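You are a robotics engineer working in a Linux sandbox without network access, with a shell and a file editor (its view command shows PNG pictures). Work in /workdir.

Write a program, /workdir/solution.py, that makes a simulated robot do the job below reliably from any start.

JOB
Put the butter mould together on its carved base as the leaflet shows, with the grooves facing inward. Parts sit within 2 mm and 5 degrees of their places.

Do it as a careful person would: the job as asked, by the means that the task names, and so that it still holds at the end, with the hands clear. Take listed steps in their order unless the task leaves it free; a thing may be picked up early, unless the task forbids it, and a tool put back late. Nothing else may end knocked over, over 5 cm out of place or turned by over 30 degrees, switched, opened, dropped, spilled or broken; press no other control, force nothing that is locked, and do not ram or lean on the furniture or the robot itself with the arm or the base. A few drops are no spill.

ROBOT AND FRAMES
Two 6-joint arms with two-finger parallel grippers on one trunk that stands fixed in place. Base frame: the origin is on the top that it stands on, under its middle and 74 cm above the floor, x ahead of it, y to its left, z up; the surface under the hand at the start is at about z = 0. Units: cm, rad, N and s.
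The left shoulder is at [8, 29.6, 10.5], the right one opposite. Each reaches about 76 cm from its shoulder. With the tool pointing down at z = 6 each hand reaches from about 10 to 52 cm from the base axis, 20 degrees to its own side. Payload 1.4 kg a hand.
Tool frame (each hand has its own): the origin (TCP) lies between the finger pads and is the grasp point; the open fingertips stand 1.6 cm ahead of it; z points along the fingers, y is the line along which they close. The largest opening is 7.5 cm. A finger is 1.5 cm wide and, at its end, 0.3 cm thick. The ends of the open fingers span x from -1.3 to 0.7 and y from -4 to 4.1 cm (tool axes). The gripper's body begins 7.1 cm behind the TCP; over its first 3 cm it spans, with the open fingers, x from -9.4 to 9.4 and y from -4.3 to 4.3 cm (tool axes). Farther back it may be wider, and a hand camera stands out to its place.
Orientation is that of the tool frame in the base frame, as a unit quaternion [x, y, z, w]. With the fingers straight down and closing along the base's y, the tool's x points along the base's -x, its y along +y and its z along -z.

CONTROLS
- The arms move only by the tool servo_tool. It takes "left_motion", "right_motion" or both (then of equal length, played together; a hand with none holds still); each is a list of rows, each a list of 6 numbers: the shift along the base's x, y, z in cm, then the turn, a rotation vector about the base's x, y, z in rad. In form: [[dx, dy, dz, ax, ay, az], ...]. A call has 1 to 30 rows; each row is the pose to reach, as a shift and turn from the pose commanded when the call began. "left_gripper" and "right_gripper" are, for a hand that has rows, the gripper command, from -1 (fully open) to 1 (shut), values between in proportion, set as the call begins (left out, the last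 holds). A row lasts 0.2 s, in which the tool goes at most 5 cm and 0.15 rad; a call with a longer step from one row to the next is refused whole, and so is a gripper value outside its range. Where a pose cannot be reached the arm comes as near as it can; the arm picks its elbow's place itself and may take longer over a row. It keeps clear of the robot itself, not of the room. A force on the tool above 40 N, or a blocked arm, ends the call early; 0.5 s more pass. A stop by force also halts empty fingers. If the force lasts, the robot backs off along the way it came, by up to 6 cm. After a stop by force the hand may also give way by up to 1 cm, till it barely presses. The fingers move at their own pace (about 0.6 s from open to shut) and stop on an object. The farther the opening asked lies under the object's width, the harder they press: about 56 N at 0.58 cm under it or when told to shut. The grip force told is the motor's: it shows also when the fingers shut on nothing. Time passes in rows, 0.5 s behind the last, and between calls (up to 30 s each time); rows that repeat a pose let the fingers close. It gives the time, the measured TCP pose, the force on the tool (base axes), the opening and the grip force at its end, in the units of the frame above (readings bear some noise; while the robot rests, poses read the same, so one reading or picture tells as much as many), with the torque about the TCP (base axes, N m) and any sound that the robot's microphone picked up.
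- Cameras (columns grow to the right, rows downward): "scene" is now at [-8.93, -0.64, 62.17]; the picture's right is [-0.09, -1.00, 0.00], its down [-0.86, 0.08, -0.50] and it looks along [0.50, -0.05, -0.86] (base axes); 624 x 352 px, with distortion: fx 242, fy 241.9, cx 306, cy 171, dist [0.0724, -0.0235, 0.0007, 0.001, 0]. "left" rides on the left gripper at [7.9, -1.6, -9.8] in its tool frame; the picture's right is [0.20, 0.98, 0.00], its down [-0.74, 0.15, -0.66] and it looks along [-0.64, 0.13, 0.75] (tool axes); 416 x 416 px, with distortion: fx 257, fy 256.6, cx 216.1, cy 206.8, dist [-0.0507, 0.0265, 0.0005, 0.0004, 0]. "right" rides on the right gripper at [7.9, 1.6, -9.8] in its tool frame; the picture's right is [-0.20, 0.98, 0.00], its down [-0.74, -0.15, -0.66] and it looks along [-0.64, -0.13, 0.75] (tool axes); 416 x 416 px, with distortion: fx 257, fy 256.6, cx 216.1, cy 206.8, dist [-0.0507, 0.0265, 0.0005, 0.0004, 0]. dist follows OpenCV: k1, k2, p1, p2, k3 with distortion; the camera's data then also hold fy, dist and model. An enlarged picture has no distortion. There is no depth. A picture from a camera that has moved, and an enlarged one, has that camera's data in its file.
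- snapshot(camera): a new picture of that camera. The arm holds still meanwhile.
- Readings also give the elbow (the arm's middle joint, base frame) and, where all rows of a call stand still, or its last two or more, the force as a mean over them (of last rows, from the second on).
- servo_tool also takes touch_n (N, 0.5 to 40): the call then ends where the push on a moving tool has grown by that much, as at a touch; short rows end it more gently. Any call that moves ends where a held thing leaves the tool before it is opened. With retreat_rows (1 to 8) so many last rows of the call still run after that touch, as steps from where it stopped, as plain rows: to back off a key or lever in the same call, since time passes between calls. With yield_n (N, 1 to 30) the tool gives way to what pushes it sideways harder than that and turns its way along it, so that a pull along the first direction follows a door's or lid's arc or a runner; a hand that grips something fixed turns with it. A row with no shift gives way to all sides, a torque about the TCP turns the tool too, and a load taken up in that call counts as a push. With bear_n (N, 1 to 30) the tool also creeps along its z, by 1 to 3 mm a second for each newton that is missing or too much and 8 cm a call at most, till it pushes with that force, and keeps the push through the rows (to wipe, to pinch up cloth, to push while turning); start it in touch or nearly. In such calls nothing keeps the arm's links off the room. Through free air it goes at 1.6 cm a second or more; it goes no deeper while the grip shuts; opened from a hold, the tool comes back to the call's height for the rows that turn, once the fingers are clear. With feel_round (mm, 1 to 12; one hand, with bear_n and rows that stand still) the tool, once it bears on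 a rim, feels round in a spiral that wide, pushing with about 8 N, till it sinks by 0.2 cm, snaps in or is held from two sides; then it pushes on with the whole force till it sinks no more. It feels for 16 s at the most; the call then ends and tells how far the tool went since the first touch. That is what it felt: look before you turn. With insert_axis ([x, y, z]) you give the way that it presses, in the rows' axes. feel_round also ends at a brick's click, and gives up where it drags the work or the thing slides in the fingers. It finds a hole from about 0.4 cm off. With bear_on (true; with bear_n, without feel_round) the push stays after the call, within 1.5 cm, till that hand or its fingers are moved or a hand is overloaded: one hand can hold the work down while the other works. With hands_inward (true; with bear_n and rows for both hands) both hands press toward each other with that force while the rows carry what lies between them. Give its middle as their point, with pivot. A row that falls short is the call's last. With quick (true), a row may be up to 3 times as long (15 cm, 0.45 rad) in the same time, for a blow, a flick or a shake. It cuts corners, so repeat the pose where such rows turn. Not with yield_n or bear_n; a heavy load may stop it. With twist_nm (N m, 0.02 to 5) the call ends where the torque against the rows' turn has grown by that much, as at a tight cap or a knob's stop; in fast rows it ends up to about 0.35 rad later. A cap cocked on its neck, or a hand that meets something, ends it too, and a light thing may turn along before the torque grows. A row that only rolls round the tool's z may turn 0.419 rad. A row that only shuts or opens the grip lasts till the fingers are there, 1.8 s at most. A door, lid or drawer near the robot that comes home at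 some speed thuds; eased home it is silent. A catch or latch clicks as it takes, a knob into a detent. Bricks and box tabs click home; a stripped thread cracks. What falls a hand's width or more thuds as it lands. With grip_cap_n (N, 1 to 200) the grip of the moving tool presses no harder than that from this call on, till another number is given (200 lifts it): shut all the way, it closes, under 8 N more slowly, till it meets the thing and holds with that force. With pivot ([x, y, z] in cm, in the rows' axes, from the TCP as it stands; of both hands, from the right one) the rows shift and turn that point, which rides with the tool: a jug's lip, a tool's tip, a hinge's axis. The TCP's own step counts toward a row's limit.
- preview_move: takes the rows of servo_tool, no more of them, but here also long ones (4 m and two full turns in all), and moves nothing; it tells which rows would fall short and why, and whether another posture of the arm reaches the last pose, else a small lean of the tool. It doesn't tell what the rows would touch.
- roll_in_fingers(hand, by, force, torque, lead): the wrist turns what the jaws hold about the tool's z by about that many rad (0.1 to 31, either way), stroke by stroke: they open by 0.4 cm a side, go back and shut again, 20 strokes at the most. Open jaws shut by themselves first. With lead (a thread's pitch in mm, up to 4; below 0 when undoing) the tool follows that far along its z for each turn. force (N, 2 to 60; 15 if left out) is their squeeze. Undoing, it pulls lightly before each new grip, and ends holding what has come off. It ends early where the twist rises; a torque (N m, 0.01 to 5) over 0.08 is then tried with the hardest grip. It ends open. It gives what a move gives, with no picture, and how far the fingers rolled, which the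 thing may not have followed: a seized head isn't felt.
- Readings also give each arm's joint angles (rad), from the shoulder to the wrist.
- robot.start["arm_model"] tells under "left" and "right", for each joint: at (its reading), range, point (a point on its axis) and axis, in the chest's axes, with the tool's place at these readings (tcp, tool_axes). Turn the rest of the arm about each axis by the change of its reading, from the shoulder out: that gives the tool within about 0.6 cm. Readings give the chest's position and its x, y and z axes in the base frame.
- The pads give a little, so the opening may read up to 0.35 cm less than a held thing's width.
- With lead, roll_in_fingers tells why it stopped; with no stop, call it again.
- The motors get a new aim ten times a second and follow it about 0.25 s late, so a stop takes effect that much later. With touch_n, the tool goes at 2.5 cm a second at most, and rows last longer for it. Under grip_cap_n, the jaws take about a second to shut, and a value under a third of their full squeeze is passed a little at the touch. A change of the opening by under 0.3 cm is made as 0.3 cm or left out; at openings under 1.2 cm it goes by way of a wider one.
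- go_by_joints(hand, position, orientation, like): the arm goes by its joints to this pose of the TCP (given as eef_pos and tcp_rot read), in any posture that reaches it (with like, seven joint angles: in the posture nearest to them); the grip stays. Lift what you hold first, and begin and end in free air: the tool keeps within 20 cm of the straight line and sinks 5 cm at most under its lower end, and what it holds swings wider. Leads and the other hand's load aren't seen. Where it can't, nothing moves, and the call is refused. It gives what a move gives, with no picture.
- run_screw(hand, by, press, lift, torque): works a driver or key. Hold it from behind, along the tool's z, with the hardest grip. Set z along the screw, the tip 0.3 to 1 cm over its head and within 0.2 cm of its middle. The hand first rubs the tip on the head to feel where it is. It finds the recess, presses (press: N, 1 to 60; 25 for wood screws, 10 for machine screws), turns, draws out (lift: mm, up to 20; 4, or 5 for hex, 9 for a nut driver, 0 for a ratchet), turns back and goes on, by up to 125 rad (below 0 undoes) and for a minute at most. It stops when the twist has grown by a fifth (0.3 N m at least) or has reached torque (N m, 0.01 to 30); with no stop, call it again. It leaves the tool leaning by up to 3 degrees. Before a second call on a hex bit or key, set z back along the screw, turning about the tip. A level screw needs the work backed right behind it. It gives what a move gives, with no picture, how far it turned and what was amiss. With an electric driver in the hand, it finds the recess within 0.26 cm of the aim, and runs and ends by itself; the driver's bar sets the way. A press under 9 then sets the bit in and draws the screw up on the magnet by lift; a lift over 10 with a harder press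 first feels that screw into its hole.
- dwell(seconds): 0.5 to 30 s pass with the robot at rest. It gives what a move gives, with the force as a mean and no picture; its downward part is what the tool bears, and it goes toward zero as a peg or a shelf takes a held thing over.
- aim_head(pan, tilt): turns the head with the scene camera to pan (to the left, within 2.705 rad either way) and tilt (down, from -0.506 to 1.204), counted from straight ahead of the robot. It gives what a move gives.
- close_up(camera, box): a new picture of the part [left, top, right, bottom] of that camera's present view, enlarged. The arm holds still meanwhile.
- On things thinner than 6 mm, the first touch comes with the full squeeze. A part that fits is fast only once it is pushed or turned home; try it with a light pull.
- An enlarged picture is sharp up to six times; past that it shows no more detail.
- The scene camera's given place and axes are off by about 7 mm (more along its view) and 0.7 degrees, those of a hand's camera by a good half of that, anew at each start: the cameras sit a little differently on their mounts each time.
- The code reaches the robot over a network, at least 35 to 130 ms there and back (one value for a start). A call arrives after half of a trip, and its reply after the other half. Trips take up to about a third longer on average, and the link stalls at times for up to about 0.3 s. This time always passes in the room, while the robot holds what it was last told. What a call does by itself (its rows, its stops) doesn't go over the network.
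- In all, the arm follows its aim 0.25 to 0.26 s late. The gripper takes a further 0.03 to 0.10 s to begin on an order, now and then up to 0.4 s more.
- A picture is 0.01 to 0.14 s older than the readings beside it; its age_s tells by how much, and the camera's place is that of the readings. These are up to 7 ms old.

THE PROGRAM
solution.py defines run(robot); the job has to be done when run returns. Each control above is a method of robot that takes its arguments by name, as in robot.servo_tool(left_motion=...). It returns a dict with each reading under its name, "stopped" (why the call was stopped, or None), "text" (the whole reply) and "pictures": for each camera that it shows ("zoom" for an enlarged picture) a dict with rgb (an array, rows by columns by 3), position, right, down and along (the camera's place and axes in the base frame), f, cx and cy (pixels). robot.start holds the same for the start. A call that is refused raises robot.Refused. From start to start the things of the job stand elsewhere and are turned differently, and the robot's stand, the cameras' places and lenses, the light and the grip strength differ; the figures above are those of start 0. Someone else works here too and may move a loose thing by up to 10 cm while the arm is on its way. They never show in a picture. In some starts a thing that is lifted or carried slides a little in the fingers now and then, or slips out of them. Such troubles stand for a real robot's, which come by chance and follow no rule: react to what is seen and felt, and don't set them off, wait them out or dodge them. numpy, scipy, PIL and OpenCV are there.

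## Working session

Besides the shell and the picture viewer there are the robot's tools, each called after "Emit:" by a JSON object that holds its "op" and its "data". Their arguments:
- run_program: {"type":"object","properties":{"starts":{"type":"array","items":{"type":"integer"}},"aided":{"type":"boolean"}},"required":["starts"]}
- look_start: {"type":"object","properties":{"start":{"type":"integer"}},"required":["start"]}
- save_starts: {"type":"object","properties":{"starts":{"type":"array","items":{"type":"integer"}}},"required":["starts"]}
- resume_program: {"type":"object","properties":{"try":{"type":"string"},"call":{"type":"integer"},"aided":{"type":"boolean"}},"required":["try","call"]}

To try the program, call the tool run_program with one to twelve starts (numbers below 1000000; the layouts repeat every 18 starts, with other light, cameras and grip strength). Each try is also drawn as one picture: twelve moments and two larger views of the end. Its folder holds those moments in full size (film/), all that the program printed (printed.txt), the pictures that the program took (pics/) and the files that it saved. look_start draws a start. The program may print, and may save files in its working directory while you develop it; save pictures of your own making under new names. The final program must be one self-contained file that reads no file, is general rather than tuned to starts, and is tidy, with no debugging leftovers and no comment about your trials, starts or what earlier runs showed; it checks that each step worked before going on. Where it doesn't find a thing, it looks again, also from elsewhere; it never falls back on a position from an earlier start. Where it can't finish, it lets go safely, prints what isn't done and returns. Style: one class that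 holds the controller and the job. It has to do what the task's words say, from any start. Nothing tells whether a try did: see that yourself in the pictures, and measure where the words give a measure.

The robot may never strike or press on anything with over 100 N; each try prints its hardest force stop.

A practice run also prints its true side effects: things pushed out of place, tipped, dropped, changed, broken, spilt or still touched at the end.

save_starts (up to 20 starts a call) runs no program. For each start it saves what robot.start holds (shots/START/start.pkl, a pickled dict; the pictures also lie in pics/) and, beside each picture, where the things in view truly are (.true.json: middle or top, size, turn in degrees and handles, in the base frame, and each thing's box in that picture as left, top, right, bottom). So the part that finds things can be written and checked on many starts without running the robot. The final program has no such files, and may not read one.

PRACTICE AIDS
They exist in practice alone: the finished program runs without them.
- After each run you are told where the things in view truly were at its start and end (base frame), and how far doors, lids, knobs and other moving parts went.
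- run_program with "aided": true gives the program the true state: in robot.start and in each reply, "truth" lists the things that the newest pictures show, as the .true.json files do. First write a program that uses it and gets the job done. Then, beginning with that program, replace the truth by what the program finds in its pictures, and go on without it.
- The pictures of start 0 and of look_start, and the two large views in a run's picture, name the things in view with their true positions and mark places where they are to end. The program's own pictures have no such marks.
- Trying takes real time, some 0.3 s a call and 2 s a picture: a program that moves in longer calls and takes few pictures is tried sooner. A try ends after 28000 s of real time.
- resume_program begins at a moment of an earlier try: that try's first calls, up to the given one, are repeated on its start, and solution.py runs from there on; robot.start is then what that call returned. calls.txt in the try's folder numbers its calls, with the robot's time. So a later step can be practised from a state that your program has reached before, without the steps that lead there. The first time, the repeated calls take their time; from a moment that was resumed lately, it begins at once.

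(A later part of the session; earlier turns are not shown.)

```bash
cd /workdir && cat src/c_vision.py
```

```text
# ---------------------------------------------------------------- pictures

GAMMA = 2.2
TABLE_TINT = np.array([-0.02, 0.3])


def ramp(value, low, high):
    return np.clip((value - low) / (high - low), 0, 1)


def camera_pose(picture):
    axes = np.array([picture["right"], picture["down"], picture["along"]]).T
    return pose(picture["position"], Rotation.from_matrix(axes).as_matrix())


def chroma(rgb, blur):
    smooth = cv2.GaussianBlur(rgb.astype(np.float32), (0, 0), blur) + 4
    return np.log(smooth[..., 0] / smooth[..., 1]), np.log(smooth[..., 1] / smooth[..., 2])


def table_tint(rgb, tint):
    """The chroma of the green table top in this picture, sought from a first guess."""
    samples = np.dstack(chroma(rgb, 2))[::4, ::4][rgb[::4, ::4, 1] > 40]
    samples = samples[samples[:, 1] - samples[:, 0] > 0.18]
    for radius in (0.2, 0.12, 0.08):
        close = samples[np.linalg.norm(samples - tint, axis=1) < radius]
        if len(close) > 300:
            tint = np.median(close, 0)
    return tint


def make_view(picture, carrier, mount, tint):
    """A picture, ready for fitting. Its camera rides on carrier; tint is the table's chroma."""
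    rgb = picture["rgb"].astype(np.float32)
    red, yellow = chroma(rgb, 0.8)
    red, yellow = red - tint[0], yellow - tint[1]
    wood = ramp(red + 0.25 * np.clip(yellow, 0, 0.6), 0.17, 0.33) * ramp(yellow, -0.04, 0.06)
    grey = cv2.GaussianBlur(yellow, (0, 0), 1.2) < -0.09
    linear = (rgb / 255) ** GAMMA
    warmth = linear[..., 0] - np.exp(GAMMA * tint[0]) * linear[..., 1]
    layers = np.dstack([linear.mean(2), warmth, wood, grey]).astype(np.float32)
    return Record(rgb=picture["rgb"], layers=layers, wood=wood, grey=grey, red=red, yellow=yellow,
                  carrier=carrier, mount=mount, size=np.array(rgb.shape[1::-1]),
                  focal=np.array([picture["f"], picture.get("fy", picture["f"])]),
                  centre=np.array([picture["cx"], picture["cy"]]),
                  lens=np.array(picture.get("dist", np.zeros(5)), float))


def eye(view):
    return view.carrier.pose @ view.mount


def project(view, points, frame=None):
    """Pixels and depths of points that are given in the base frame."""
    frame = eye(view) if frame is None else frame
    local = (points - frame[:3, 3]) @ frame[:3, :3]
    flat = local[..., :2] / np.maximum(local[..., 2:], 0.5)
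    if view.lens.any():
        k1, k2, p1, p2, k3 = view.lens
        x, y = flat[..., 0], flat[..., 1]
        r2 = np.minimum(x * x + y * y, 3.0)
        scale = 1 + r2 * (k1 + r2 * (k2 + r2 * k3))
        flat = np.stack([x * scale + 2 * p1 * x * y + p2 * (r2 + 2 * x * x),
                         y * scale + 2 * p2 * x * y + p1 * (r2 + 2 * y * y)], -1)
    return flat * view.focal + view.centre, local[..., 2]


def sight_lines(view, pixels):
    """Base-frame directions through the pixels, scaled to a depth of one."""
    flat = (np.asarray(pixels, float) - view.centre) / view.focal
    if view.lens.any():
        flat = cv2.undistortPoints(flat.reshape(-1, 1, 2), np.eye(3), view.lens).reshape(flat.shape)
    return np.concatenate([flat, np.ones(flat.shape[:-1] + (1,))], -1) @ eye(view)[:3, :3].T


def ground_point(view, pixels, height):
    origin, lines = eye(view)[:3, 3], sight_lines(view, pixels)
    return origin + lines * ((height - origin[2]) / np.minimum(lines[..., 2:], -0.05))


def in_frame(view, pixels, margin=0):
    return ((pixels > margin) & (pixels < view.size - 1 - margin)).all(-1)


def silhouette(view, things, scale=1.0):
    mask = np.zeros(np.round(view.size[::-1] * scale).astype(int), np.uint8)
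    frame = eye(view)
    for thing in things:
        for hull in thing.shape.hulls:
            pixels, depth = project(view, carry(thing.pose, hull), frame)
            if depth.min() > 1:
                spots = np.clip(((pixels + 0.5) * scale - 0.5) * 8, -3e4, 3e4).round().astype(np.int32)
                cv2.fillConvexPoly(mask, cv2.convexHull(spots), 1, cv2.LINE_8, 3)
    return mask


def veil(view, things, only=False):
    """Marks as hidden what lies within the things' silhouettes and looks like neither wood nor table.

    Grey counts as hidden too, unless only these things can stand in the way: then it is a pale background.
    """
    dark = view.layers[..., 0] < 0.35 * np.median(view.layers[..., 0])
    foreign = (view.wood < 0.5) & (dark | (np.hypot(view.red, view.yellow) > 0.14))
    inside = cv2.dilate(silhouette(view, things), np.ones((7, 7))) > 0
    pale = view.grey & ~inside & ~dark & only
    view.grey = view.grey | (cv2.morphologyEx((inside & foreign).astype(np.uint8), cv2.MORPH_OPEN, np.ones((3, 3))) > 0)
    view.layers[..., 3] = view.grey - 2.0 * pale
    return view


def cast(origin, lines, things, shrink=0.0):
    """For each line: the depth at which it first meets a thing (or infinity), and a label of the face (or -1)."""
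    depth, label = np.full(len(lines), np.inf), np.full(len(lines), -1)
    for index, thing in enumerate(things):
        rotation, boxes = thing.pose[:3, :3], thing.shape.boxes
        start, ways = (origin - thing.pose[:3, 3]) @ rotation, lines @ rotation
        ways = np.where(np.abs(ways) < 1e-9, 1e-9, ways)
        low, high = (thing.shape.bounds[:, None] - start) / ways
        near = np.flatnonzero(np.minimum(low, high).max(1) < np.maximum(low, high).min(1))
        if not len(near):
            continue
        ways = ways[near]
        low, high = (boxes[:, 0] + shrink - start) / ways[:, None], (boxes[:, 1] - shrink - start) / ways[:, None]
        for post in range(thing.shape.sharp, len(boxes)):
            square = (ways[:, :2] ** 2).sum(1)
            middle = -ways[:, :2] @ start[:2] / square
            radius = boxes[post, 1, 0] - shrink
            half = np.maximum(middle ** 2 + (radius ** 2 - start[:2] @ start[:2]) / square, 0) ** 0.5
            low[:, post, :2], high[:, post, :2] = (middle - half)[:, None], (middle + half)[:, None]
        entries = np.minimum(low, high)
        entry = entries.max(2)
        entry = np.where((entry < np.maximum(low, high).min(2)) & (entry > 0), entry, np.inf)
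        first, rows = entry.argmin(1), np.arange(len(near))
        axis = entries[rows, first].argmax(1)
        level = boxes[first, (ways[rows, axis] < 0).astype(int), axis]
        face = np.where(first < thing.shape.sharp, axis + 3 * np.round(level * 20 + 1000).astype(int), first)
        closer = entry[rows, first] < depth[near]
        depth[near[closer]], label[near[closer]] = entry[rows, first][closer], index * 10000 + face[closer]
    return depth, label


def edges_from(origin, thing):
    """The thing's creases, and the lines where its round posts turn away from the origin."""
    place = carry(inverse(thing.pose), origin)
    edges = list(thing.shape.edges)
    for low, high in thing.shape.boxes[thing.shape.sharp:]:
        angle = np.arccos(min(high[0] / norm(place[:2]), 1))
        for side in (angle, -angle):
            foot = turn(Z * side) @ unit(place * (1, 1, 0)) * high[0]
            edges.append([foot + Z * (low[2] + 0.4), foot + Z * (high[2] - 0.4)])
    return np.array(edges)


def outline(view, things, spacing, only=None):
    """Points along the visible edges of the things (or of only one), with what lies to either side of them."""
    frame = eye(view)
    local, points, ways, owners, lines = [], [], [], [], []
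    for index, thing in enumerate(things):
        if only is not None and thing is not only:
            continue
        edges = edges_from(frame[:3, 3], thing)
        pixels, depth = project(view, carry(thing.pose, edges), frame)
        length = np.linalg.norm(pixels[:, 1] - pixels[:, 0], axis=1)
        counts = np.where(depth.max(1) > 2, np.clip(length / spacing, np.minimum(length / 4, 4), 150), 0).astype(int)
        line = np.repeat(np.arange(len(edges)), counts)
        share = (np.arange(len(line)) - (np.cumsum(counts) - counts)[line] + 1) / (counts[line] + 1)
        span = edges[line, 1] - edges[line, 0]
        local.append(edges[line, 0] + span * share[:, None])
        points.append(carry(thing.pose, local[-1]))
        ways.append(unit(span) @ thing.pose[:3, :3].T)
        owners.append(np.full(len(line), index))
        lines.append(line)
    local, points, ways, owners, lines = map(np.concatenate, (local, points, ways, owners, lines))
    pixels, depth = project(view, points, frame)
    keep = np.flatnonzero(in_frame(view, pixels, 4) & (depth > 2))
    keep = keep[cast(frame[:3, 3], points[keep] - frame[:3, 3], things, 0.003)[0] > 0.999]
    local, points, ways, owners, lines, pixels = (a[keep] for a in (local, points, ways, owners, lines, pixels))
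    along = unit(project(view, points + 0.01 * ways, frame)[0] - pixels)
    across = along[:, ::-1] * [1, -1]
    probes = pixels[:, None] + across[:, None] * np.array([-6, -3, -0.6, 0.6, 3, 6])[:, None]
    label = np.zeros((0, 6), int)
    if len(pixels):
        label = cast(frame[:3, 3], sight_lines(view, probes.reshape(-1, 2)), things)[1].reshape(-1, 6)
    rim = (label[:, 1:3] < 0).all(1).astype(int) - (label[:, 3:5] < 0).all(1)
    wide = (label[:, 1] == label[:, 2]) & (label[:, 3] == label[:, 4])
    alone = wide & (label[:, 0] == label[:, 2]) & (label[:, 3] == label[:, 5])
    usable = (label[:, 2] != label[:, 3]) & ((rim != 0) | wide)
    bias = np.where(alone, 0.15, np.where(rim != 0, 0.9, 0.4))
    bias = np.hypot(bias, np.where(points[:, 2] < 0.12, 0.1, 0.025) * view.focal[0] / depth[keep])
    return Record(view=view, local=local[usable], owners=owners[usable], lines=lines[usable], pixels=pixels[usable],
                  along=along[usable], across=across[usable], rim=rim[usable], bias=bias[usable])


def find_edges(marks, reach):
    """Adds to each outline point the three clearest edges within reach pixels across it."""
    step = 0.5 if reach < 7 else 1.0
    offsets = np.arange(-reach - 3, reach + 3.01, step)
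    slides = np.linspace(-3, 3, 5)
    grid = (marks.pixels[:, None, None] + marks.across[:, None, None] * offsets[:, None]
            + marks.along[:, None, None] * slides[:, None, None]).reshape(len(marks.pixels), -1, 2).astype(np.float32)
    profile = cv2.remap(marks.view.layers, grid[..., 0], grid[..., 1], cv2.INTER_LINEAR,
                        borderMode=cv2.BORDER_REPLICATE).reshape(len(grid), len(slides), -1, 4).mean(1)
    light, warmth, wood, grey = (np.ascontiguousarray(profile[..., k]) for k in range(4))
    taps = np.arange(-3, 3.01, step)
    slope = taps * np.exp(-taps ** 2 / 1.6)
    slope = (slope / slope[slope > 0].sum())[None].astype(np.float32)
    box = np.full((1, len(taps)), 1 / len(taps), np.float32)
    level = GAMMA * (cv2.filter2D(light, -1, box) ** (1 / GAMMA) + 0.06) ** GAMMA
    woody, hidden = cv2.filter2D(wood, -1, box), cv2.filter2D(np.maximum(grey, 0), -1, box) > 0.12
    rim, brightening = marks.rim[:, None], cv2.filter2D(light, -1, slope)
    outward = np.where(cv2.filter2D(grey, -1, box) < -0.12, -brightening, 2 * cv2.filter2D(warmth, -1, slope))
    change = np.where(rim != 0, rim * outward, np.abs(brightening))
    trust = np.where(rim != 0, ramp(rim * cv2.filter2D(wood, -1, slope), 0.03, 0.25), ramp(woody, 0.4, 0.7))
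    inner = np.abs(offsets[1:-1]) <= reach
    left, mid, right = change[:, :-2], change[:, 1:-1], change[:, 2:]
    strength = ramp(mid / level[:, 1:-1], 0.02, 0.16) * trust[:, 1:-1]
    strength *= (mid > left) & (mid >= right) & inner & ~hidden[:, 1:-1]
    place = offsets[1:-1] + step * 0.5 * (right - left) / np.maximum(2 * mid - left - right, 1e-6)
    best = np.argsort(-strength, 1)[:, :3]
    marks.strength = np.take_along_axis(strength, best, 1)
    marks.offsets = np.where(marks.strength > 0, np.take_along_axis(place, best, 1), 1e3)
    middle = len(offsets) // 2
    marks.open = ~hidden[:, middle] & (level[:, middle] > 0.3 * np.median(level))
    return marks


# ---------------------------------------------------------------- fitting

def link(child, parent, expected, spread, about=(0, 0, 0), axes=None):
    """The belief that child sits at expected in parent's frame (in the base frame, for None).

    spread is a 6 x 6 covariance or six standard deviations, for shifts of the child's point about
    and turns round it. It counts in the given axes of the parent's frame.
    """
    spread = np.asarray(spread, float)
    weight = np.diag(1 / spread) if spread.ndim == 1 else np.linalg.inv(np.linalg.cholesky(spread))
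    if axes is not None:
        weight = weight @ np.kron(np.eye(2), axes.T)
    return Record(child=child, parent=parent, expected=expected, weight=weight @ lever(expected[:3, :3] @ about))


def link_terms(links, slots):
    size = 6 * len(slots)
    matrix, vector = np.eye(size) * 1e-6, np.zeros(size)
    for bond in links:
        parent = np.eye(4) if bond.parent is None else bond.parent.pose
        goal = parent @ bond.expected
        weight = bond.weight @ np.kron(np.eye(2), parent[:3, :3].T)
        slope = np.zeros((6, size))
        if id(bond.child) in slots:
            slope[:, slots[id(bond.child)]] = weight
        if id(bond.parent) in slots:
            slope[:, slots[id(bond.parent)]] = -weight @ lever(goal[:3, 3] - parent[:3, 3])
        error = weight @ gap(bond.child.pose, goal)
        matrix += slope.T @ slope
        vector -= slope.T @ error
        bond.strain = norm(error)
    return matrix, vector


def edge_terms(marks, things, slots, slack):
    """Normal equations of one picture; edges more than about slack pixels off count little."""
    view, frame = marks.view, eye(marks.view)
    frames = np.array([thing.pose for thing in things])[marks.owners]
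    points = np.einsum("nij,nj->ni", frames[:, :3, :3], marks.local) + frames[:, :3, 3]
    pixels, depth = project(view, points, frame)
    misses = marks.offsets - ((pixels - marks.pixels) * marks.across).sum(1)[:, None]
    merit = marks.strength / (1 + (misses / slack) ** 2) ** 2
    rows, pick = np.arange(len(points)), merit.argmax(1)
    marks.miss, marks.merit = misses[rows, pick], merit[rows, pick]
    marks.met = marks.open & (marks.merit > 0.03) & (np.abs(marks.miss) < 1 + 2 * marks.bias)
    across = marks.across * view.focal
    flat = ((points - frame[:3, 3]) @ frame[:3, :2]) / depth[:, None]
    push = np.c_[across, -(across * flat).sum(1)] / depth[:, None] @ frame[:3, :3].T
    slope = np.zeros((len(points), 6 * len(slots)))
    for index, thing in enumerate(things):
        own = marks.owners == index
        if id(thing) in slots and own.any():
            slope[own, slots[id(thing)]] = np.c_[push[own], np.cross(points[own] - thing.pose[:3, 3], push[own])]
    if id(view.carrier) in slots:
        slope[:, slots[id(view.carrier)]] -= np.c_[push, np.cross(points - view.carrier.pose[:3, 3], push)]
    _, group, members = np.unique(marks.owners * 1000 + marks.lines, return_inverse=True, return_counts=True)
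    scatter = np.where(marks.rim != 0, 0.08, 0.3) * slack ** 2 + 0.1
    weight = marks.merit / (scatter + 0.5 * marks.bias ** 2 * members[group])
    return slope.T @ (slope * weight[:, None]), slope.T @ (weight * np.where(weight > 0, marks.miss, 0))


def turn_to_match(view, things, held, limit):
    """Turns the camera's carrier by up to limit, till the things' silhouettes lie best on the wood in the picture."""
    scale = 0.25
    pad = int(limit * view.focal[0] * scale) + 1
    canvas = Record(**{**vars(view), "centre": view.centre + pad / scale, "size": view.size + 2 * pad / scale})
    evidence = np.where(view.grey | (silhouette(view, held) > 0), 0, 2 * view.wood - 1).astype(np.float32)
    evidence = cv2.resize(evidence, None, fx=scale, fy=scale, interpolation=cv2.INTER_AREA)
    score = cv2.matchTemplate(silhouette(canvas, things, scale).astype(np.float32), evidence, cv2.TM_CCORR)
    shifts = np.dstack(np.meshgrid(*(np.arange(n) - pad for n in score.shape[::-1])))
    score -= 0.1 * np.abs(score).max() * (shifts ** 2).sum(2) / pad ** 2
    x, y = shifts.reshape(-1, 2)[score.argmax()] / scale / view.focal
    frame = eye(view)
    view.carrier.pose = swing(frame[:3, 3], frame[:3, :3] @ (-y, x, 0)) @ view.carrier.pose


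def fit(views, things, links, reaches, spacing=7):
    """Moves the links' children (things and camera carriers) till the things' edges meet the pictures'."""
    slots = {id(bond.child): slice(6 * k, 6 * k + 6) for k, bond in enumerate(links)}
    for reach in reaches:
        only = links[0].child if len(links) == 1 else None
        found = [outline(view, things, spacing, only) for view in views if things]
        found = [find_edges(marks, reach) for marks in found if len(marks.pixels)]
        for slack in (0.7 * reach, 0.5 * reach, 0.35 * reach, 0.35 * reach):
            matrix, vector = link_terms(links, slots)
            for marks in found:
                more, pull = edge_terms(marks, things, slots, max(slack, 0.8))
                matrix, vector = matrix + more, vector + pull
            step = np.linalg.solve(matrix, vector)
            for bond in links:
                bond.child.pose = nudge(bond.child.pose, step[slots[id(bond.child)]])
    return Record(found=found, things=things, links=links, covariance=np.linalg.inv(matrix))


def support(result, things, views=None):
    """How many of the things' outline points lie open in the views, and the share that met an edge."""
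    chosen = np.array([any(other is thing for thing in things) for other in result.things])
    seen, weight, met = 0, 1e-9, 0.0
    for marks in result.found:
        if views is None or any(marks.view is view for view in views):
            weights = (chosen[marks.owners] & marks.open) / (0.5 + marks.bias ** 2)
            seen, weight, met = seen + np.count_nonzero(weights), weight + weights.sum(), met + weights @ marks.met
    return seen, met / weight


def doubted(result, thing, least_share, views=None):
    seen, share = support(result, [thing], views)
    return seen > 12 and share < least_share


def refind(views, things, part, trials, spread, about, reaches=(9, 5, 3, 2)):
    """Fits the part alone from each trial pose, and leaves it where it meets the most edges. Gives its support."""
    outcomes = []
    for trial in trials:
        part.pose = trial
        bond = link(part, None, trial, spread, about, trial[:3, :3])
        outcomes.append((*support(fit(views, things, [bond], reaches, 5), [part]), part.pose))
    seen, share, part.pose = max(outcomes, key=lambda outcome: min(outcome[0], 30) * (outcome[1] - 0.6))
    return seen, share
```

```bash
cd /workdir && cat src/n_survey.py && cat dev.py && cat tmp/snap.py
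```

```text
    # ------------------------------------------------------------ the scene camera

    def scene_view(self, picture):
        self.head.tint = table_tint(picture["rgb"], self.head.tint)
        return veil(make_view(picture, self.head, camera_pose(picture), self.head.tint), self.robot_blocks())

    def turn_head(self, pan):
        """A wide view, with the head turned by pan from where it looks at the work."""
        aim = np.add(self.head.aim, (pan, 0))
        if norm(aim - self.readings["head pan, tilt"]) > 0.02:
            self.readings = self.robot.aim_head(pan=float(aim[0]), tilt=float(aim[1]))
        picture = self.robot.snapshot(camera="scene")["pictures"]["scene"]
        if self.head.wide is not None:
            motion = camera_pose(picture) @ inverse(self.head.wide.mount)
            self.head.pose = motion @ self.head.pose @ inverse(motion)
        self.head.wide = self.scene_view(picture)
        return self.head.wide

    def head_link(self):
        return link(self.head, None, self.head.pose, (0.5, 0.5, 0.5, 0.01, 0.01, 0.01), self.head.wide.mount[:3, 3])

    def zoom_box(self, box, power):
        """The box of the wide view, widened to the picture's proportions and enlarged by power at most."""
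        size = self.head.wide.size
        span = size * np.clip(((box[2:] - box[:2] + 10) / size).max(), 1 / power, 1)
        corner = np.clip((box[:2] + box[2:] - span) / 2, 0, size - span)
        return np.r_[corner, corner + span].astype(int)

    def zoom(self, box):
        return self.scene_view(self.robot.close_up(camera="scene", box=box.tolist())["pictures"]["zoom"])

    def robot_blocks(self):
        return self.fixtures() + [piece for arm in self.arms for piece in self.body(arm)]

    def standing(self):
        return [part for part in self.parts if part.in_hand is None]

    def map_room(self):
        """Finds the table, the walls and the leaflet."""
        views = [self.turn_head(pan) for pan in (0.6, -0.6, 0)]
        layers = np.any([map_layers(view, self.robot_blocks()) for view in views], 0)
        layers[..., 1:] &= ~layers[..., :1]
        rim = table_outline(layers)
        self.table = cv2.fillConvexPoly(np.zeros(layers.shape[:2], np.uint8), rim, 1)
        self.room = find_walls(layers, rim) + find_leaflet(layers, self.table)
        self.bare = cv2.morphologyEx(layers[..., 0].astype(np.uint8), cv2.MORPH_CLOSE, disc(2))
        self.inland = cv2.distanceTransform(self.table, cv2.DIST_L2, 3) * CELL
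        self.bare &= self.inland > 6

    def on_the_table(self, view):
        """Where the view looks at the table within the arms' reach, and not at the leaflet."""
        places = ground_point(view, np.dstack(np.meshgrid(*map(np.arange, view.size))), 2)
        cells = ((places[..., :2] - MAP_CORNER) / CELL).astype(np.float32)
        inside = cv2.remap(self.table, cells[..., 0], cells[..., 1], cv2.INTER_NEAREST) > 0
        near = np.min([np.linalg.norm(places - arm.home[:3, 3], axis=-1) for arm in self.arms], 0) < 82
        faces = [block(thing.pose, (-21, 21, 0, 1, 0.5, 30)) for thing in self.room if thing.pose[2, 2] < 0.99]
        loads = [block(arm.load.pose, (arm.load.shape.bounds.T + (-2, 2)).ravel()) for arm in self.arms if arm.load]
        return inside & near & (silhouette(view, faces + loads) == 0)

    def missing(self):
        return [kind for kind, count in COUNTS.items() if sum(part.kind == kind for part in self.parts) < count]

    def close_views(self, wide):
        """Enlarged views of all the wood and brass that the wide view shows on the table."""
        tinted = (wide.red + 0.25 * wide.yellow > 0.17) & (wide.yellow > 0) & self.on_the_table(wide)
        boxes = []
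        for patch in sorted(patches(wide, tinted, 4), key=lambda patch: -norm(patch.box[2:] - patch.box[:2])):
            if not any((box[:2] < patch.box[:2] - 4).all() and (box[2:] > patch.box[2:] + 4).all() for box in boxes):
                boxes.append(self.zoom_box(patch.box, 3.5))
        return [self.zoom(box) for box in boxes]

    def identify(self, views):
        """Adds the parts that the views show and that aren't known yet."""
        found, sought = [], {kind: SHAPES[kind] for kind in self.missing()}
        if self.riders:
            sought["base"] = loaded_base(self.riders)
        for view in views:
            region, tried = self.on_the_table(view), []
            for _ in range(8):
                fresh = [patch for patch in patches(view, wood_left(view, self.parts + found) & region, 5)
                         if in_frame(view, patch.box.reshape(2, 2), 1).all()
                         and not any(norm(patch.box - box) < 8 for box in tried)]
                if not fresh:
                    break
                tried.append(fresh[0].box)
                part = spot(view, fresh[0], sought, self.rests, self.parts + found)
                found += [part] if part else []
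        for part in sorted(found, key=lambda part: (part.kind != "base", -part.share)):
            if part.kind in self.missing():
                part.shape = SHAPES[part.kind]
                self.parts.append(part)
            while part.kind == "base" and self.riders:
                self.parts.append(self.riders.pop())
                self.parts[-1].pose = part.pose @ self.parts[-1].rest

    def search_seats(self, views):
        """Adds a missing part that has fallen into its seat."""
        kind = self.next_kind()
        for seat in self.free_seats(kind) if kind in self.missing() and self.named("base") else ():
            part = new_part(kind, seat)
            part.on_base, part.seat = True, seat
            self.parts.append(part)
            seen, share = self.measure_seat(part, views)
            if seen > 25 and share > 0.8:
                return self.check_seat(part, views)
            self.forget(part)

    def refit(self, views, reaches):
        parts = self.standing()
        result = fit(views, parts, [self.head_link()] + [self.part_link(part) for part in parts], reaches, 4)
        self.accept()
        return result

    def gone(self, wide):
        """The parts in whose places the wide view shows the table."""
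        table = np.hypot(wide.red, wide.yellow) < 0.11
        masks = [(part, silhouette(wide, [part]) > 0) for part in self.standing()]
        return [part for part, mask in masks
                if (table & mask).sum() > (0.25 if part.kind == "base" else 0.55) * mask.sum()]

    def watch(self):
        for part in self.gone(self.turn_head(0)):
            raise RuntimeError(f"a {part.kind} has been moved")

    def forget_moved(self, wide, views):
        """Forgets the parts that the pictures don't show in their places.

        It takes more to doubt a part that a hand's camera has clearly shown in its seat.
        """
        for part in sorted(self.gone(wide), key=lambda part: part.kind != "base"):
            self.forget(part)
        result = self.refit(views, (6, 4, 3, 2))
        for part in self.standing():
            if part.seat is None and doubted(result, part, 0.55):
                self.forget(part)
        for part in [part for part in self.parts if part.seat is not None]:
            unclear = doubted(result, part, CLEAN_FIT[part.kind] - 0.2 * part.proofs)
            if unclear or misfit(part.kind, part.rest, part.seat) > 1 + 0.2 * part.proofs:
                self.check_seat(part, views)

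    def forget(self, part):
        """Drops what is known of a part's place. Parts that are seated on a forgotten base are kept as its riders."""
        if part.kind == "base":
            self.riders += [other for other in self.parts if other.seat is not None]
            self.parts = [other for other in self.parts if not other.on_base]
        self.parts = [other for other in self.parts if other is not part]

    def survey(self):
        """Clears the view and finds all the parts. While one is missing, the head turns and the arms move aside."""
        for arm in self.arms:
            if self.table is None:
                self.drive(arm, FOLDED + np.eye(6)[0] * self.angles(arm)[0])
        for arm in self.arms:
            self.park(arm)
            if arm.lost:
                arm.root, arm.bias, arm.doubt, arm.lost = arm.home, np.zeros(6), FIRST_DOUBT, False
        if self.table is None:
            self.map_room()
        for pan, azimuth in ((0, PARKED), (0.5, PARKED), (-0.5, PARKED), (0, 1.3), (0.5, -0.2), (-0.5, -0.2)):
            for arm in self.arms:
                self.park(arm, azimuth)
            wide = self.turn_head(pan)
            views = self.close_views(wide)
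            self.forget_moved(wide, views)
            self.identify(views)
            self.refit(views, (3, 2, 2))
            self.check_grooves(views)
            self.search_seats(views)
            if not self.missing():
                break
        else:
            self.riders = self.riders[:-1]
            raise RuntimeError("cannot find: " + ", ".join(self.missing()))
        for arm in self.arms:
            self.park(arm)
        if pan:
            self.turn_head(0)
        if self.first_place is None:
            self.first_place = self.base().pose
import sys,pickle,json,time,glob,os
sys.path.insert(0,'/workdir')
from mont import mont
def load_src(names=None):
    import build,importlib
    open('/workdir/built.py','w').write(build.source())
    import built
    return vars(built)
def draw(G,view,things,scale=2,marks=None):
    import cv2,numpy as np
    im=cv2.resize(view.rgb,None,fx=scale,fy=scale,interpolation=cv2.INTER_CUBIC)
    if marks is None:
        if not things: return im
        m=G['outline'](view,things,4)
        for p in m.pixels: cv2.circle(im,tuple(np.round(((p+.5)*scale-.5)*8).astype(int)),4,(0,255,255),-1,cv2.LINE_AA,3)
    else:
        for p,o,me in zip(marks.pixels,marks.open,marks.met):
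            c=(90,90,255) if not o else (0,255,0) if me else (255,0,0)
            cv2.circle(im,tuple(np.round(((p+.5)*scale-.5)*8).astype(int)),8,c,-1,cv2.LINE_AA,3)
    return im
class Replay:
    def __init__(s,log): s.log=log; s.i=1; s.start=log[0][2]; s.Refused=KeyError
    def __getattr__(s,n):
        def f(**kw):
            e=s.log[s.i]; assert e[0]==n,(s.i,e[0],n); s.i+=1; return e[2]
        return f
def truth_of(layout,G):
    import numpy as np
    return [G['new_part'](o['name'].split()[-1],G['flat_pose'](*o['centre'][:2],0,np.radians(o['yaw']))) for o in layout if o['name'].split()[-1] in G['SHAPES']]
def compare(G,parts,truth):
    import numpy as np
    out=[]
    for p in parts:
        t=min((t for t in truth if t.kind==p.kind),key=lambda t:np.linalg.norm(t.pose[:3,3]-p.pose[:3,3]))
        g=min((G['gap'](p.pose,t.pose@G['flat_pose'](0,0,0,a)) for a in((0,) if p.kind=='side' else(0,np.pi))),key=lambda g:np.linalg.norm(g[3:]))
        out.append(np.r_[g[:3],np.degrees(g[3:])])
    return np.array(out)
import sys; sys.path.insert(0,'/workdir')
from dev import *
load_src()
from harness import *
class R(Replay): replay=True
_c={}
def restore(run,k,cls=Dev):
    """builder, arm, subject, args just before look k"""
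    if run not in _c: _c.clear(); _c[run]=(pickle.load(open(f'/workdir/runs/{run}/log.pkl','rb')),pickle.load(open(f'/workdir/runs/{run}/snaps.pkl','rb')))
    log,snaps=_c[run]; n,parts,arms,head,room,arm,subject,a,readings=pickle.loads(snaps[k])
    b=cls.__new__(cls); b.robot=R(log); b.robot.i=n+1; b.readings=readings; b.parts,b.arms,b.head,b.room=parts,arms,head,room
    b.clutter=[]; b.chance=np.random.default_rng(1); b.folder='/workdir/tmp/rep'; b.out=sys.stdout; b.count=k-1
    return b,arm,subject,a
def keys(run): return list(pickle.load(open(f'/workdir/runs/{run}/snaps.pkl','rb')))
```

```bash
cd /workdir && cat harness.py && cat build.py
```

```text
"""Development wrapper: logs calls, draws overlays."""
import sys
sys.path.insert(0,'/workdir')
from built import *
#TAIL
import pickle,time,traceback
np.set_printoptions(precision=2,suppress=True,linewidth=170)
def draw_marks(marks,scale):
    im=cv2.resize(marks.view.rgb,None,fx=scale,fy=scale,interpolation=cv2.INTER_CUBIC)
    for p,o,me in zip(marks.pixels,marks.open,marks.met):
        c=(90,90,255) if not o else (0,255,0) if me else (255,0,0)
        cv2.circle(im,tuple(np.round(((p+.5)*scale-.5)*8).astype(int)),8,c,-1,cv2.LINE_AA,3)
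    return im
class Log:
    def __init__(s,r): s.r=r; s.start=r.start; s.Refused=r.Refused; s.log=[('start',{},r.start)]
    def __getattr__(s,n):
        def f(**kw):
            x=getattr(s.r,n)(**kw); s.log.append((n,kw,x)); return x
        return f
def fmt(g): return '['+' '.join(f'{v*10:.1f}' for v in g[:3])+' | '+' '.join(f'{np.degrees(v):.2f}' for v in g[3:])+']'
class Dev(MouldBuilder):
    out=None; count=0; folder='.'
    def say(s,*a):
        if s.out is None: s.out=open(s.folder+'/dev.txt','w')
        n=s.robot.i-1 if hasattr(type(s.robot),'replay') else len(s.robot.log)-1
        print(n,f"{s.readings['time']:.0f}s",*a,file=s.out,flush=True)
    def note(s,arm,result,rough):
        s.count+=1
        hand=result.links[0]
        txt=f"  look{s.count} {arm.name[0]} sw={rough:.2f} hand{fmt(gap(hand.child.pose,hand.expected))} st={hand.strain:.1f} "
        txt+=' '.join(f"{p.kind}:{support(result,[p])[0]},{support(result,[p])[1]:.2f}" for p in s.parts if support(result,[p])[0]>10)
        if arm.load is not None: txt+=' load'+fmt(gap(inverse(hand.child.pose)@arm.load.pose@pose(carry(inverse(arm.load.in_hand),PAD)),arm.load.in_hand@pose(carry(inverse(arm.load.in_hand),PAD))))
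        s.say(txt)
        ims=[draw_marks(m,2 if m.view.size[0]==416 else 832/352*.6) for m in result.found]
        if ims:
            h=max(i.shape[0] for i in ims)
            cv2.imwrite(f'{s.folder}/look{s.count:03d}.jpg',np.hstack([np.pad(i,((0,h-i.shape[0]),(0,0),(0,0))) for i in ims])[...,::-1])
    def look(s,arm,subject,*a,**k):
        if not hasattr(s,'snaps'): s.snaps={}
        n=s.robot.i-1 if hasattr(type(s.robot),'replay') else len(s.robot.log)-1
        w=s.head.wide; head=Record(**{**vars(s.head),'wide':None}); head.wide=Record(carrier=head,mount=w.mount,size=w.size,focal=w.focal,centre=w.centre,lens=w.lens)
        s.snaps[s.count+1]=pickle.dumps((n,s.parts,s.arms,head,s.room,arm,subject,a,{k:v for k,v in s.readings.items() if k!='pictures'}))
        return super().look(arm,subject,*a,**k)
    def trace(s,what,arm,goal):
        g=gap(s.tool(arm),goal)
        if arm.load is not None:
            g=gap(arm.load.pose,goal@arm.load.in_hand); R=s.base().pose[:3,:3]; g=np.r_[g[:3]@R,g[3:]@R]
        s.say(what,fmt(g),'F',s.readings[arm.name+'_force'],'w',s.width(arm))
    def slide(s,part):
        t=time.process_time(); s.say('slide',part.kind,middle_of(part)); super().slide(part); s.say('slide done, cpu',round(time.process_time()-t,1))
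    def glide(s,arm,goal,pace=1.0):
        if pace==.4 and arm.load is None and goal[2,3]<1.2: s.say('push to',arm.name,goal[:3,3],'z',goal[:3,2])
        super().glide(arm,goal,pace)
    def trace_seat(s,part,seen,share):
        m=pose(part.shape.bounds.mean(0)); s.say('seat',part.kind,seen,f'{share:.2f}',fmt(gap(part.rest@m,nearest(part.kind,part.seat,part.rest)@m)))
    def plan(s,part,seats,arms,margin,direct=True):
        o=super().plan(part,seats,arms,margin,direct)
        if o.cost==np.inf: s.say('plan',part.kind,'none'); return o
        s.say(f"plan {part.kind} at {part.pose[:2,3]} n={len(seats)} {o.arm.name} cost {o.cost:.1f} slant {np.degrees(np.arccos(np.clip(-o.grip[2,2],-1,1))):.0f} twist {np.degrees(gap(o.tool,part.pose@o.grip)[5]):.0f} pad {carry(o.grip,PAD)} ->",'seat' if o.seat is not None else 'rest',o.goal[:3,3])
        return o
    def report(s,t):
        s.say('TROUBLE',t); print(len(s.robot.log)-1,t)
        s.lostn=getattr(s,'lostn',0)+1 if str(t)==getattr(s,'last',0) else 0; s.last=str(t)
        if s.lostn>=4: raise KeyError('stuck')
    def survey(s):
        try: super().survey()
        finally: s.say('survey:',' '.join(f"{p.kind}({middle_of(p)[0]:.1f},{middle_of(p)[1]:.1f},{middle_of(p)[2]:.1f})"+('S' if p.seat is not None else '' if p.pose[2,2]>.99 else f'T{np.degrees(np.arccos(p.pose[2,2])):.0f}') for p in s.parts))
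    def command(s,arm,tools,**k):
        super().command(arm,tools,**k)
        if arm.stopped and 'other arm' in arm.stopped:
            other=[a for a in s.arms if a is not arm][0]; f=s.frames(arm,s.angles(arm)[None]); out=[]
            for k,b in ((2,LIMB_BALLS[2]),(3,LIMB_BALLS[3]),(6,hand_balls(arm.opening))):
                out.append((k,[round(float(clearance(f[:,k],b,[p])[0]),1) for p in s.body(other)+[s.feet()[s.arms.index(other)]]]))
            s.say('GUARD',out,s.angles(arm),s.tool(arm)[:3,3],s.angles(other)); print('GUARD',out)
            s.guards=getattr(s,'guards',0)+1
            if s.guards>=4: raise KeyError('enough')
class Drop(Dev):
    """Lets each kind of part fall once, soon after it is taken."""
    kinds=('side','board','tie','plunger'); top=7
    def take(s,part,seats):
        arm=super().take(part,seats)
        if not hasattr(s,'dropped'): s.dropped=set(); s.luck=np.random.default_rng(int(s.robot.start['pictures']['scene']['rgb'].sum()))
        if part.kind in s.kinds and part.kind not in s.dropped and (s.luck.random()<.5 or len(s.free_seats(part.kind))==1):
            s.dropped.add(part.kind)
            h=s.luck.uniform(1,s.top); step=np.r_[s.luck.normal(0,1,2),0,s.luck.normal(0,.15,3)]
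            try: s.lift(arm,h); s.glide(arm,nudge(s.tool(arm),step))
            except RuntimeError: pass
            s.say('TEST drop',part.kind,round(h+2,1)); s.set_opening(arm,part.width+1); s.lift(arm,4); s.set_opening(arm,0)
        return arm
class Fall(Dev):
    """Lets the first part of each kind fall from about 10 cm, a little way toward the base."""
    kinds=('side','board','tie','plunger')
    def take(s,part,seats):
        arm=super().take(part,seats)
        if not hasattr(s,'dropped'): s.dropped=set(); s.luck=np.random.default_rng(int(s.robot.start['pictures']['scene']['rgb'].sum()))
        if part.kind in s.kinds and part.kind not in s.dropped:
            s.dropped.add(part.kind)
            h=s.luck.uniform(6,10); way=unit((s.base().pose[:3,3]-part.pose[:3,3])*(1,1,0))*s.luck.uniform(0,6)
            try: s.lift(arm,h); s.glide(arm,nudge(s.tool(arm),np.r_[way,s.luck.normal(0,.1,3)]))
            except RuntimeError:
                if arm.load is None: raise
            s.say('TEST drop',part.kind,round(h+2,1)); s.set_opening(arm,part.width+1); s.lift(arm,3); s.set_opening(arm,0)
        return arm
    def report(s,t):
        super().report(t); s.same=getattr(s,'same',0)+1 if 'cannot find' in str(t) or 'no way' in str(t) else 0
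        if s.same>=3: raise KeyError('stuck')
class FallSide(Fall):
    kinds=('side',)
class Slide(Fall):
    """Drops parts, then slides each once as if it could not be taken."""
    kinds=('side','board','tie')
    def choose_grip(s,part,seats,arms,margin):
        if not hasattr(s,'slid'): s.slid=set()
        if part.rest[2,2]<.9 and not part.on_base and part.kind not in s.slid:
            s.slid.add(part.kind); s.slide(part); raise RuntimeError('T slid '+part.kind)
        return super().choose_grip(part,seats,arms,margin)
class FallTie(Fall):
    kinds=('tie',)
class Shift(Dev):
    """Spoils the beliefs: as if parts or the base had been moved, and as if loads had slid."""
    def dice(s):
        if not hasattr(s,'luck'): s.luck=np.random.default_rng(int(s.robot.start['pictures']['scene']['rgb'].sum())); s.done=set()
        return s.luck
    def once(s,key,p):
        r=s.dice().random()<p and key not in s.done
        if r: s.done.add(key)
        return r
    def move(s,part):
        d=turn(Z*s.luck.uniform(0,7))@X*s.luck.uniform(1,9); m=pose(d)@swing(middle_of(part),Z*s.luck.normal(0,.2)*(s.luck.random()<.5))
        s.say('TEST move',part.kind,d)
        part.pose=part.rest=m@part.pose
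        if part.kind=='base':
            for p in s.parts:
                if p.on_base: p.pose=part.pose@p.rest
    def take(s,part,seats):
        if not part.on_base and s.once('m'+part.kind,.4): s.move(part)
        arm=super().take(part,seats)
        if part.kind!='base' and s.once('s'+part.kind,.6):
            step=(s.luck.normal(0,.3),0,s.luck.normal(0,.3)); a=s.luck.normal(0,.15)
            s.say('TEST slide',part.kind,np.array(step),round(np.degrees(a)))
            part.in_hand=pose(step)@swing(PAD,Y*a)@part.in_hand
        return arm
    def insert(s,arm,seat,goal):
        if s.once('b'+arm.load.kind,.3): s.move(s.base())
        return super().insert(arm,seat,goal)
class Undo(Dev):
    """Once the ties are on: as if a board were seen out of its seat. Then, the plunger never goes in."""
    def advance(s,kind):
        if kind=='plunger' and not hasattr(s,'undone'):
            s.undone=1; s.named('board')[0].seat=None; s.say('TEST unseat'); return
        return super().advance(kind)
class Quit(Dev):
    """Gives up while a part is held."""
    def insert(s,arm,seat,goal):
        if arm.load.kind=='board':
            s.travel(arm,s.raised(arm,s.base().pose@lifted(goal,7)@inverse(arm.load.in_hand),s.base()))
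            s.give_up(); raise KeyError('quit')
        return super().insert(arm,seat,goal)
class Jam(Dev):
    """Drives each arm against its own body several times, and counts the rounds till it is parked again."""
    def build(s):
        s.survey(); rng=np.random.default_rng(int(s.robot.start['pictures']['scene']['rgb'].sum())); out=[]
        for arm in s.arms:
            s.set_opening(arm,3.4)
            goals=rng.uniform(LOW+.05,HIGH-.05,(100000,6)); goals[:,0]=rng.uniform(-1.3,.2,100000)*np.sign(arm.home[1,3])
            f=chain(arm.home,goals); goals=goals[(f[:,6,2,3]>4)&(f[:,6,2,3]<14)&(f[:,6,2,2]<-.6)&(leeway(goals)>.03)&(f[:,6,0,3]>5)]
            free=s.room_now(arm,goals); goals=goals[(free<-2)&(free>-5)]; n=0
            for g in goals:
                a=s.angles(arm); path=np.linspace(a,g,30); f=s.frames(arm,path); sp=np.r_[LIMB_BALLS[6],finger_balls(3.4)]
                if clearance(f[:,6],sp,s.parts+s.room,1).min()<2: continue
                try: s.drive(arm,g,2.0); why='none'
                except RuntimeError as e: why=str(e)[-60:]
                s.say('JAM',arm.name,s.angles(arm),s.room_now(arm,s.angles(arm)[None]),why)
                for k in range(8):
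                    try: s.withdraw(); s.park(arm); break
                    except s.troubles as e: s.say('  again',str(e)[-70:],s.angles(arm))
                out.append(k if why!='none' else -1); n+=1
                if n>=12 or k==7: break
        print(out)
class Afresh(Dev):
    """As if the first board and the first tie could never be made out in the fingers; and a board is hidden from the first three views."""
    def look(s,arm,subject,*a,**k):
        s.spoil=getattr(s,'spoil',{})
        if arm.load is not None and arm.load.kind in('side','tie') and s.spoil.setdefault(arm.load.kind,arm.load) is arm.load:
            raise RuntimeError('TEST cannot tell '+arm.load.kind)
        return super().look(arm,subject,*a,**k)
    def identify(s,views):
        super().identify(views); s.hide=getattr(s,'hide',0)+1
        if s.hide<=5: s.forget(s.named('board')[-1])
class Chaos(Dev):
    """Raises made-up troubles wherever real ones can arise."""
    left=11
    def maybe(s,p,what):
        if not hasattr(s,'luck'): s.luck=np.random.default_rng(int(s.robot.start['pictures']['scene']['rgb'].sum()))
        if s.luck.random()<p and s.left>0:
            s.left-=1; raise RuntimeError('T '+what+' in '+'/'.join(f.name for f in traceback.extract_stack()[-5:-2]))
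    def report(s,t):
        s.say('TROUBLE',t)
        if not str(t).startswith('T '): print(len(s.robot.log)-1,t)
    def watch(s): super().watch(); s.maybe(.06,'watch')
    def look(s,arm,*a,**k):
        try: s.maybe(.05,'look')
        except RuntimeError: arm.lost=True; raise
        return super().look(arm,*a,**k)
    def drive(s,arm,goal,pace=3.5):
        try: s.maybe(.025,'drive')
        except RuntimeError:
            super().drive(arm,(posture(arm.home,arm.aim)+goal)/2,pace); arm.stopped='test'; raise
        return super().drive(arm,goal,pace)
    def aims(s,arm,tools): s.maybe(.025,'aims'); return super().aims(arm,tools)
class Probe(Dev):
    """Asks where the robot's guard stops the right arm before the parked left one."""
    def build(s):
        for a in s.arms: s.drive(a,FOLDED+np.eye(6)[0]*s.angles(a)[0])
        for a in s.arms: s.park(a)
        left,arm=s.arms; rng=np.random.default_rng(0); out=[]
        s.travel(arm,np.array([.9,.1,0,1.2,0,0]))
        while len(out)<160:
            ang=rng.uniform([1.1,.2,-1,-1.2,-1.5,-2],[1.7,1.5,.6,1.5,1.5,2]); t=chain(arm.home,ang)[6]
            if leeway(ang)<.05 or not 4<t[2,3]<30 or t[2,2]>.2: continue
            line=np.linspace(ang-np.eye(6)[0]*.6,ang,16); f=chain(arm.home,line)
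            fl=s.frames(left); cl=np.array([[min(clearance(f[i:i+1,k],b,[p])[0] for k,b in ((2,LIMB_BALLS[2]),(3,LIMB_BALLS[3]),(6,hand_balls(4)))) for p in s.body(left)+s.feet()[:1]] for i in range(16)])
            if cl[-1].min()>3 or cl[0].min()<4.9 or (clearance(f[:,6],hand_balls(4),POLE)<4).any(): continue
            pre=list(chain(arm.home,np.linspace(s.angles(arm),line[0],8)[1:-1])[:,6])
            r=s.robot.preview_move(right_motion=[gap(x,arm.aim).round(5).tolist() for x in pre+list(f[:,6])])
            out.append((line,cl,r['text']))
        pickle.dump((out,s.angles(left)),open('probe.pkl','wb')); print(out[0][2][:500])
def fill(robot):
    for c in ('scene','left','right'):
        if c not in robot.start['pictures']: robot.start['pictures'][c]=robot.snapshot(camera=c)['pictures'][c]
    return int(robot.start['pictures']['scene']['rgb'].sum())
def go(robot,cls=Dev,job='build'):
    r=Log(robot); b=cls(r); t=time.time(); c=time.process_time()
    try: getattr(b,job)()
    except Exception: b.say(traceback.format_exc()); print(traceback.format_exc()[-400:])
    print('calls',len(r.log),'real',round(time.time()-t),'cpu',round(time.process_time()-c),'seated',sum(p.seat is not None for p in b.parts))
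    pickle.dump(r.log,open('log.pkl','wb')); pickle.dump(getattr(b,'snaps',{}),open('snaps.pkl','wb'))
"""python3 build.py [final|dev|<TestClass>]: built.py = the core; solution.py = core + run (final) or core + harness."""
import glob,sys,re
def source(): return ''.join(open(f).read() for f in sorted(glob.glob('/workdir/src/*.py')))
if __name__=='__main__':
    core=source(); open('/workdir/built.py','w').write(core)
    mode=sys.argv[1] if sys.argv[1:] else 'Dev'
    if mode=='final':
        core=re.sub(r'\n    def (note|trace|trace_seat)\(self, \*_\):\n        pass\n','',core)
        core=re.sub(r'\n +self\.(note|trace|trace_seat)\(.*','',core)
        core=core.replace('\n    def report(self, trouble):\n        print(trouble)\n','').replace('self.report(','print(')
        core=core.replace('rgb=picture["rgb"], ','')
        out=core+'\n\ndef run(robot):\n    MouldBuilder(robot).build()\n'
    else:
        out=core+open('/workdir/harness.py').read().split('#TAIL')[1]+f'\ndef run(robot): go(robot,({mode},)[fill(robot)%len(({mode},))])\n'
    open('/workdir/solution.py','w').write(out)
```

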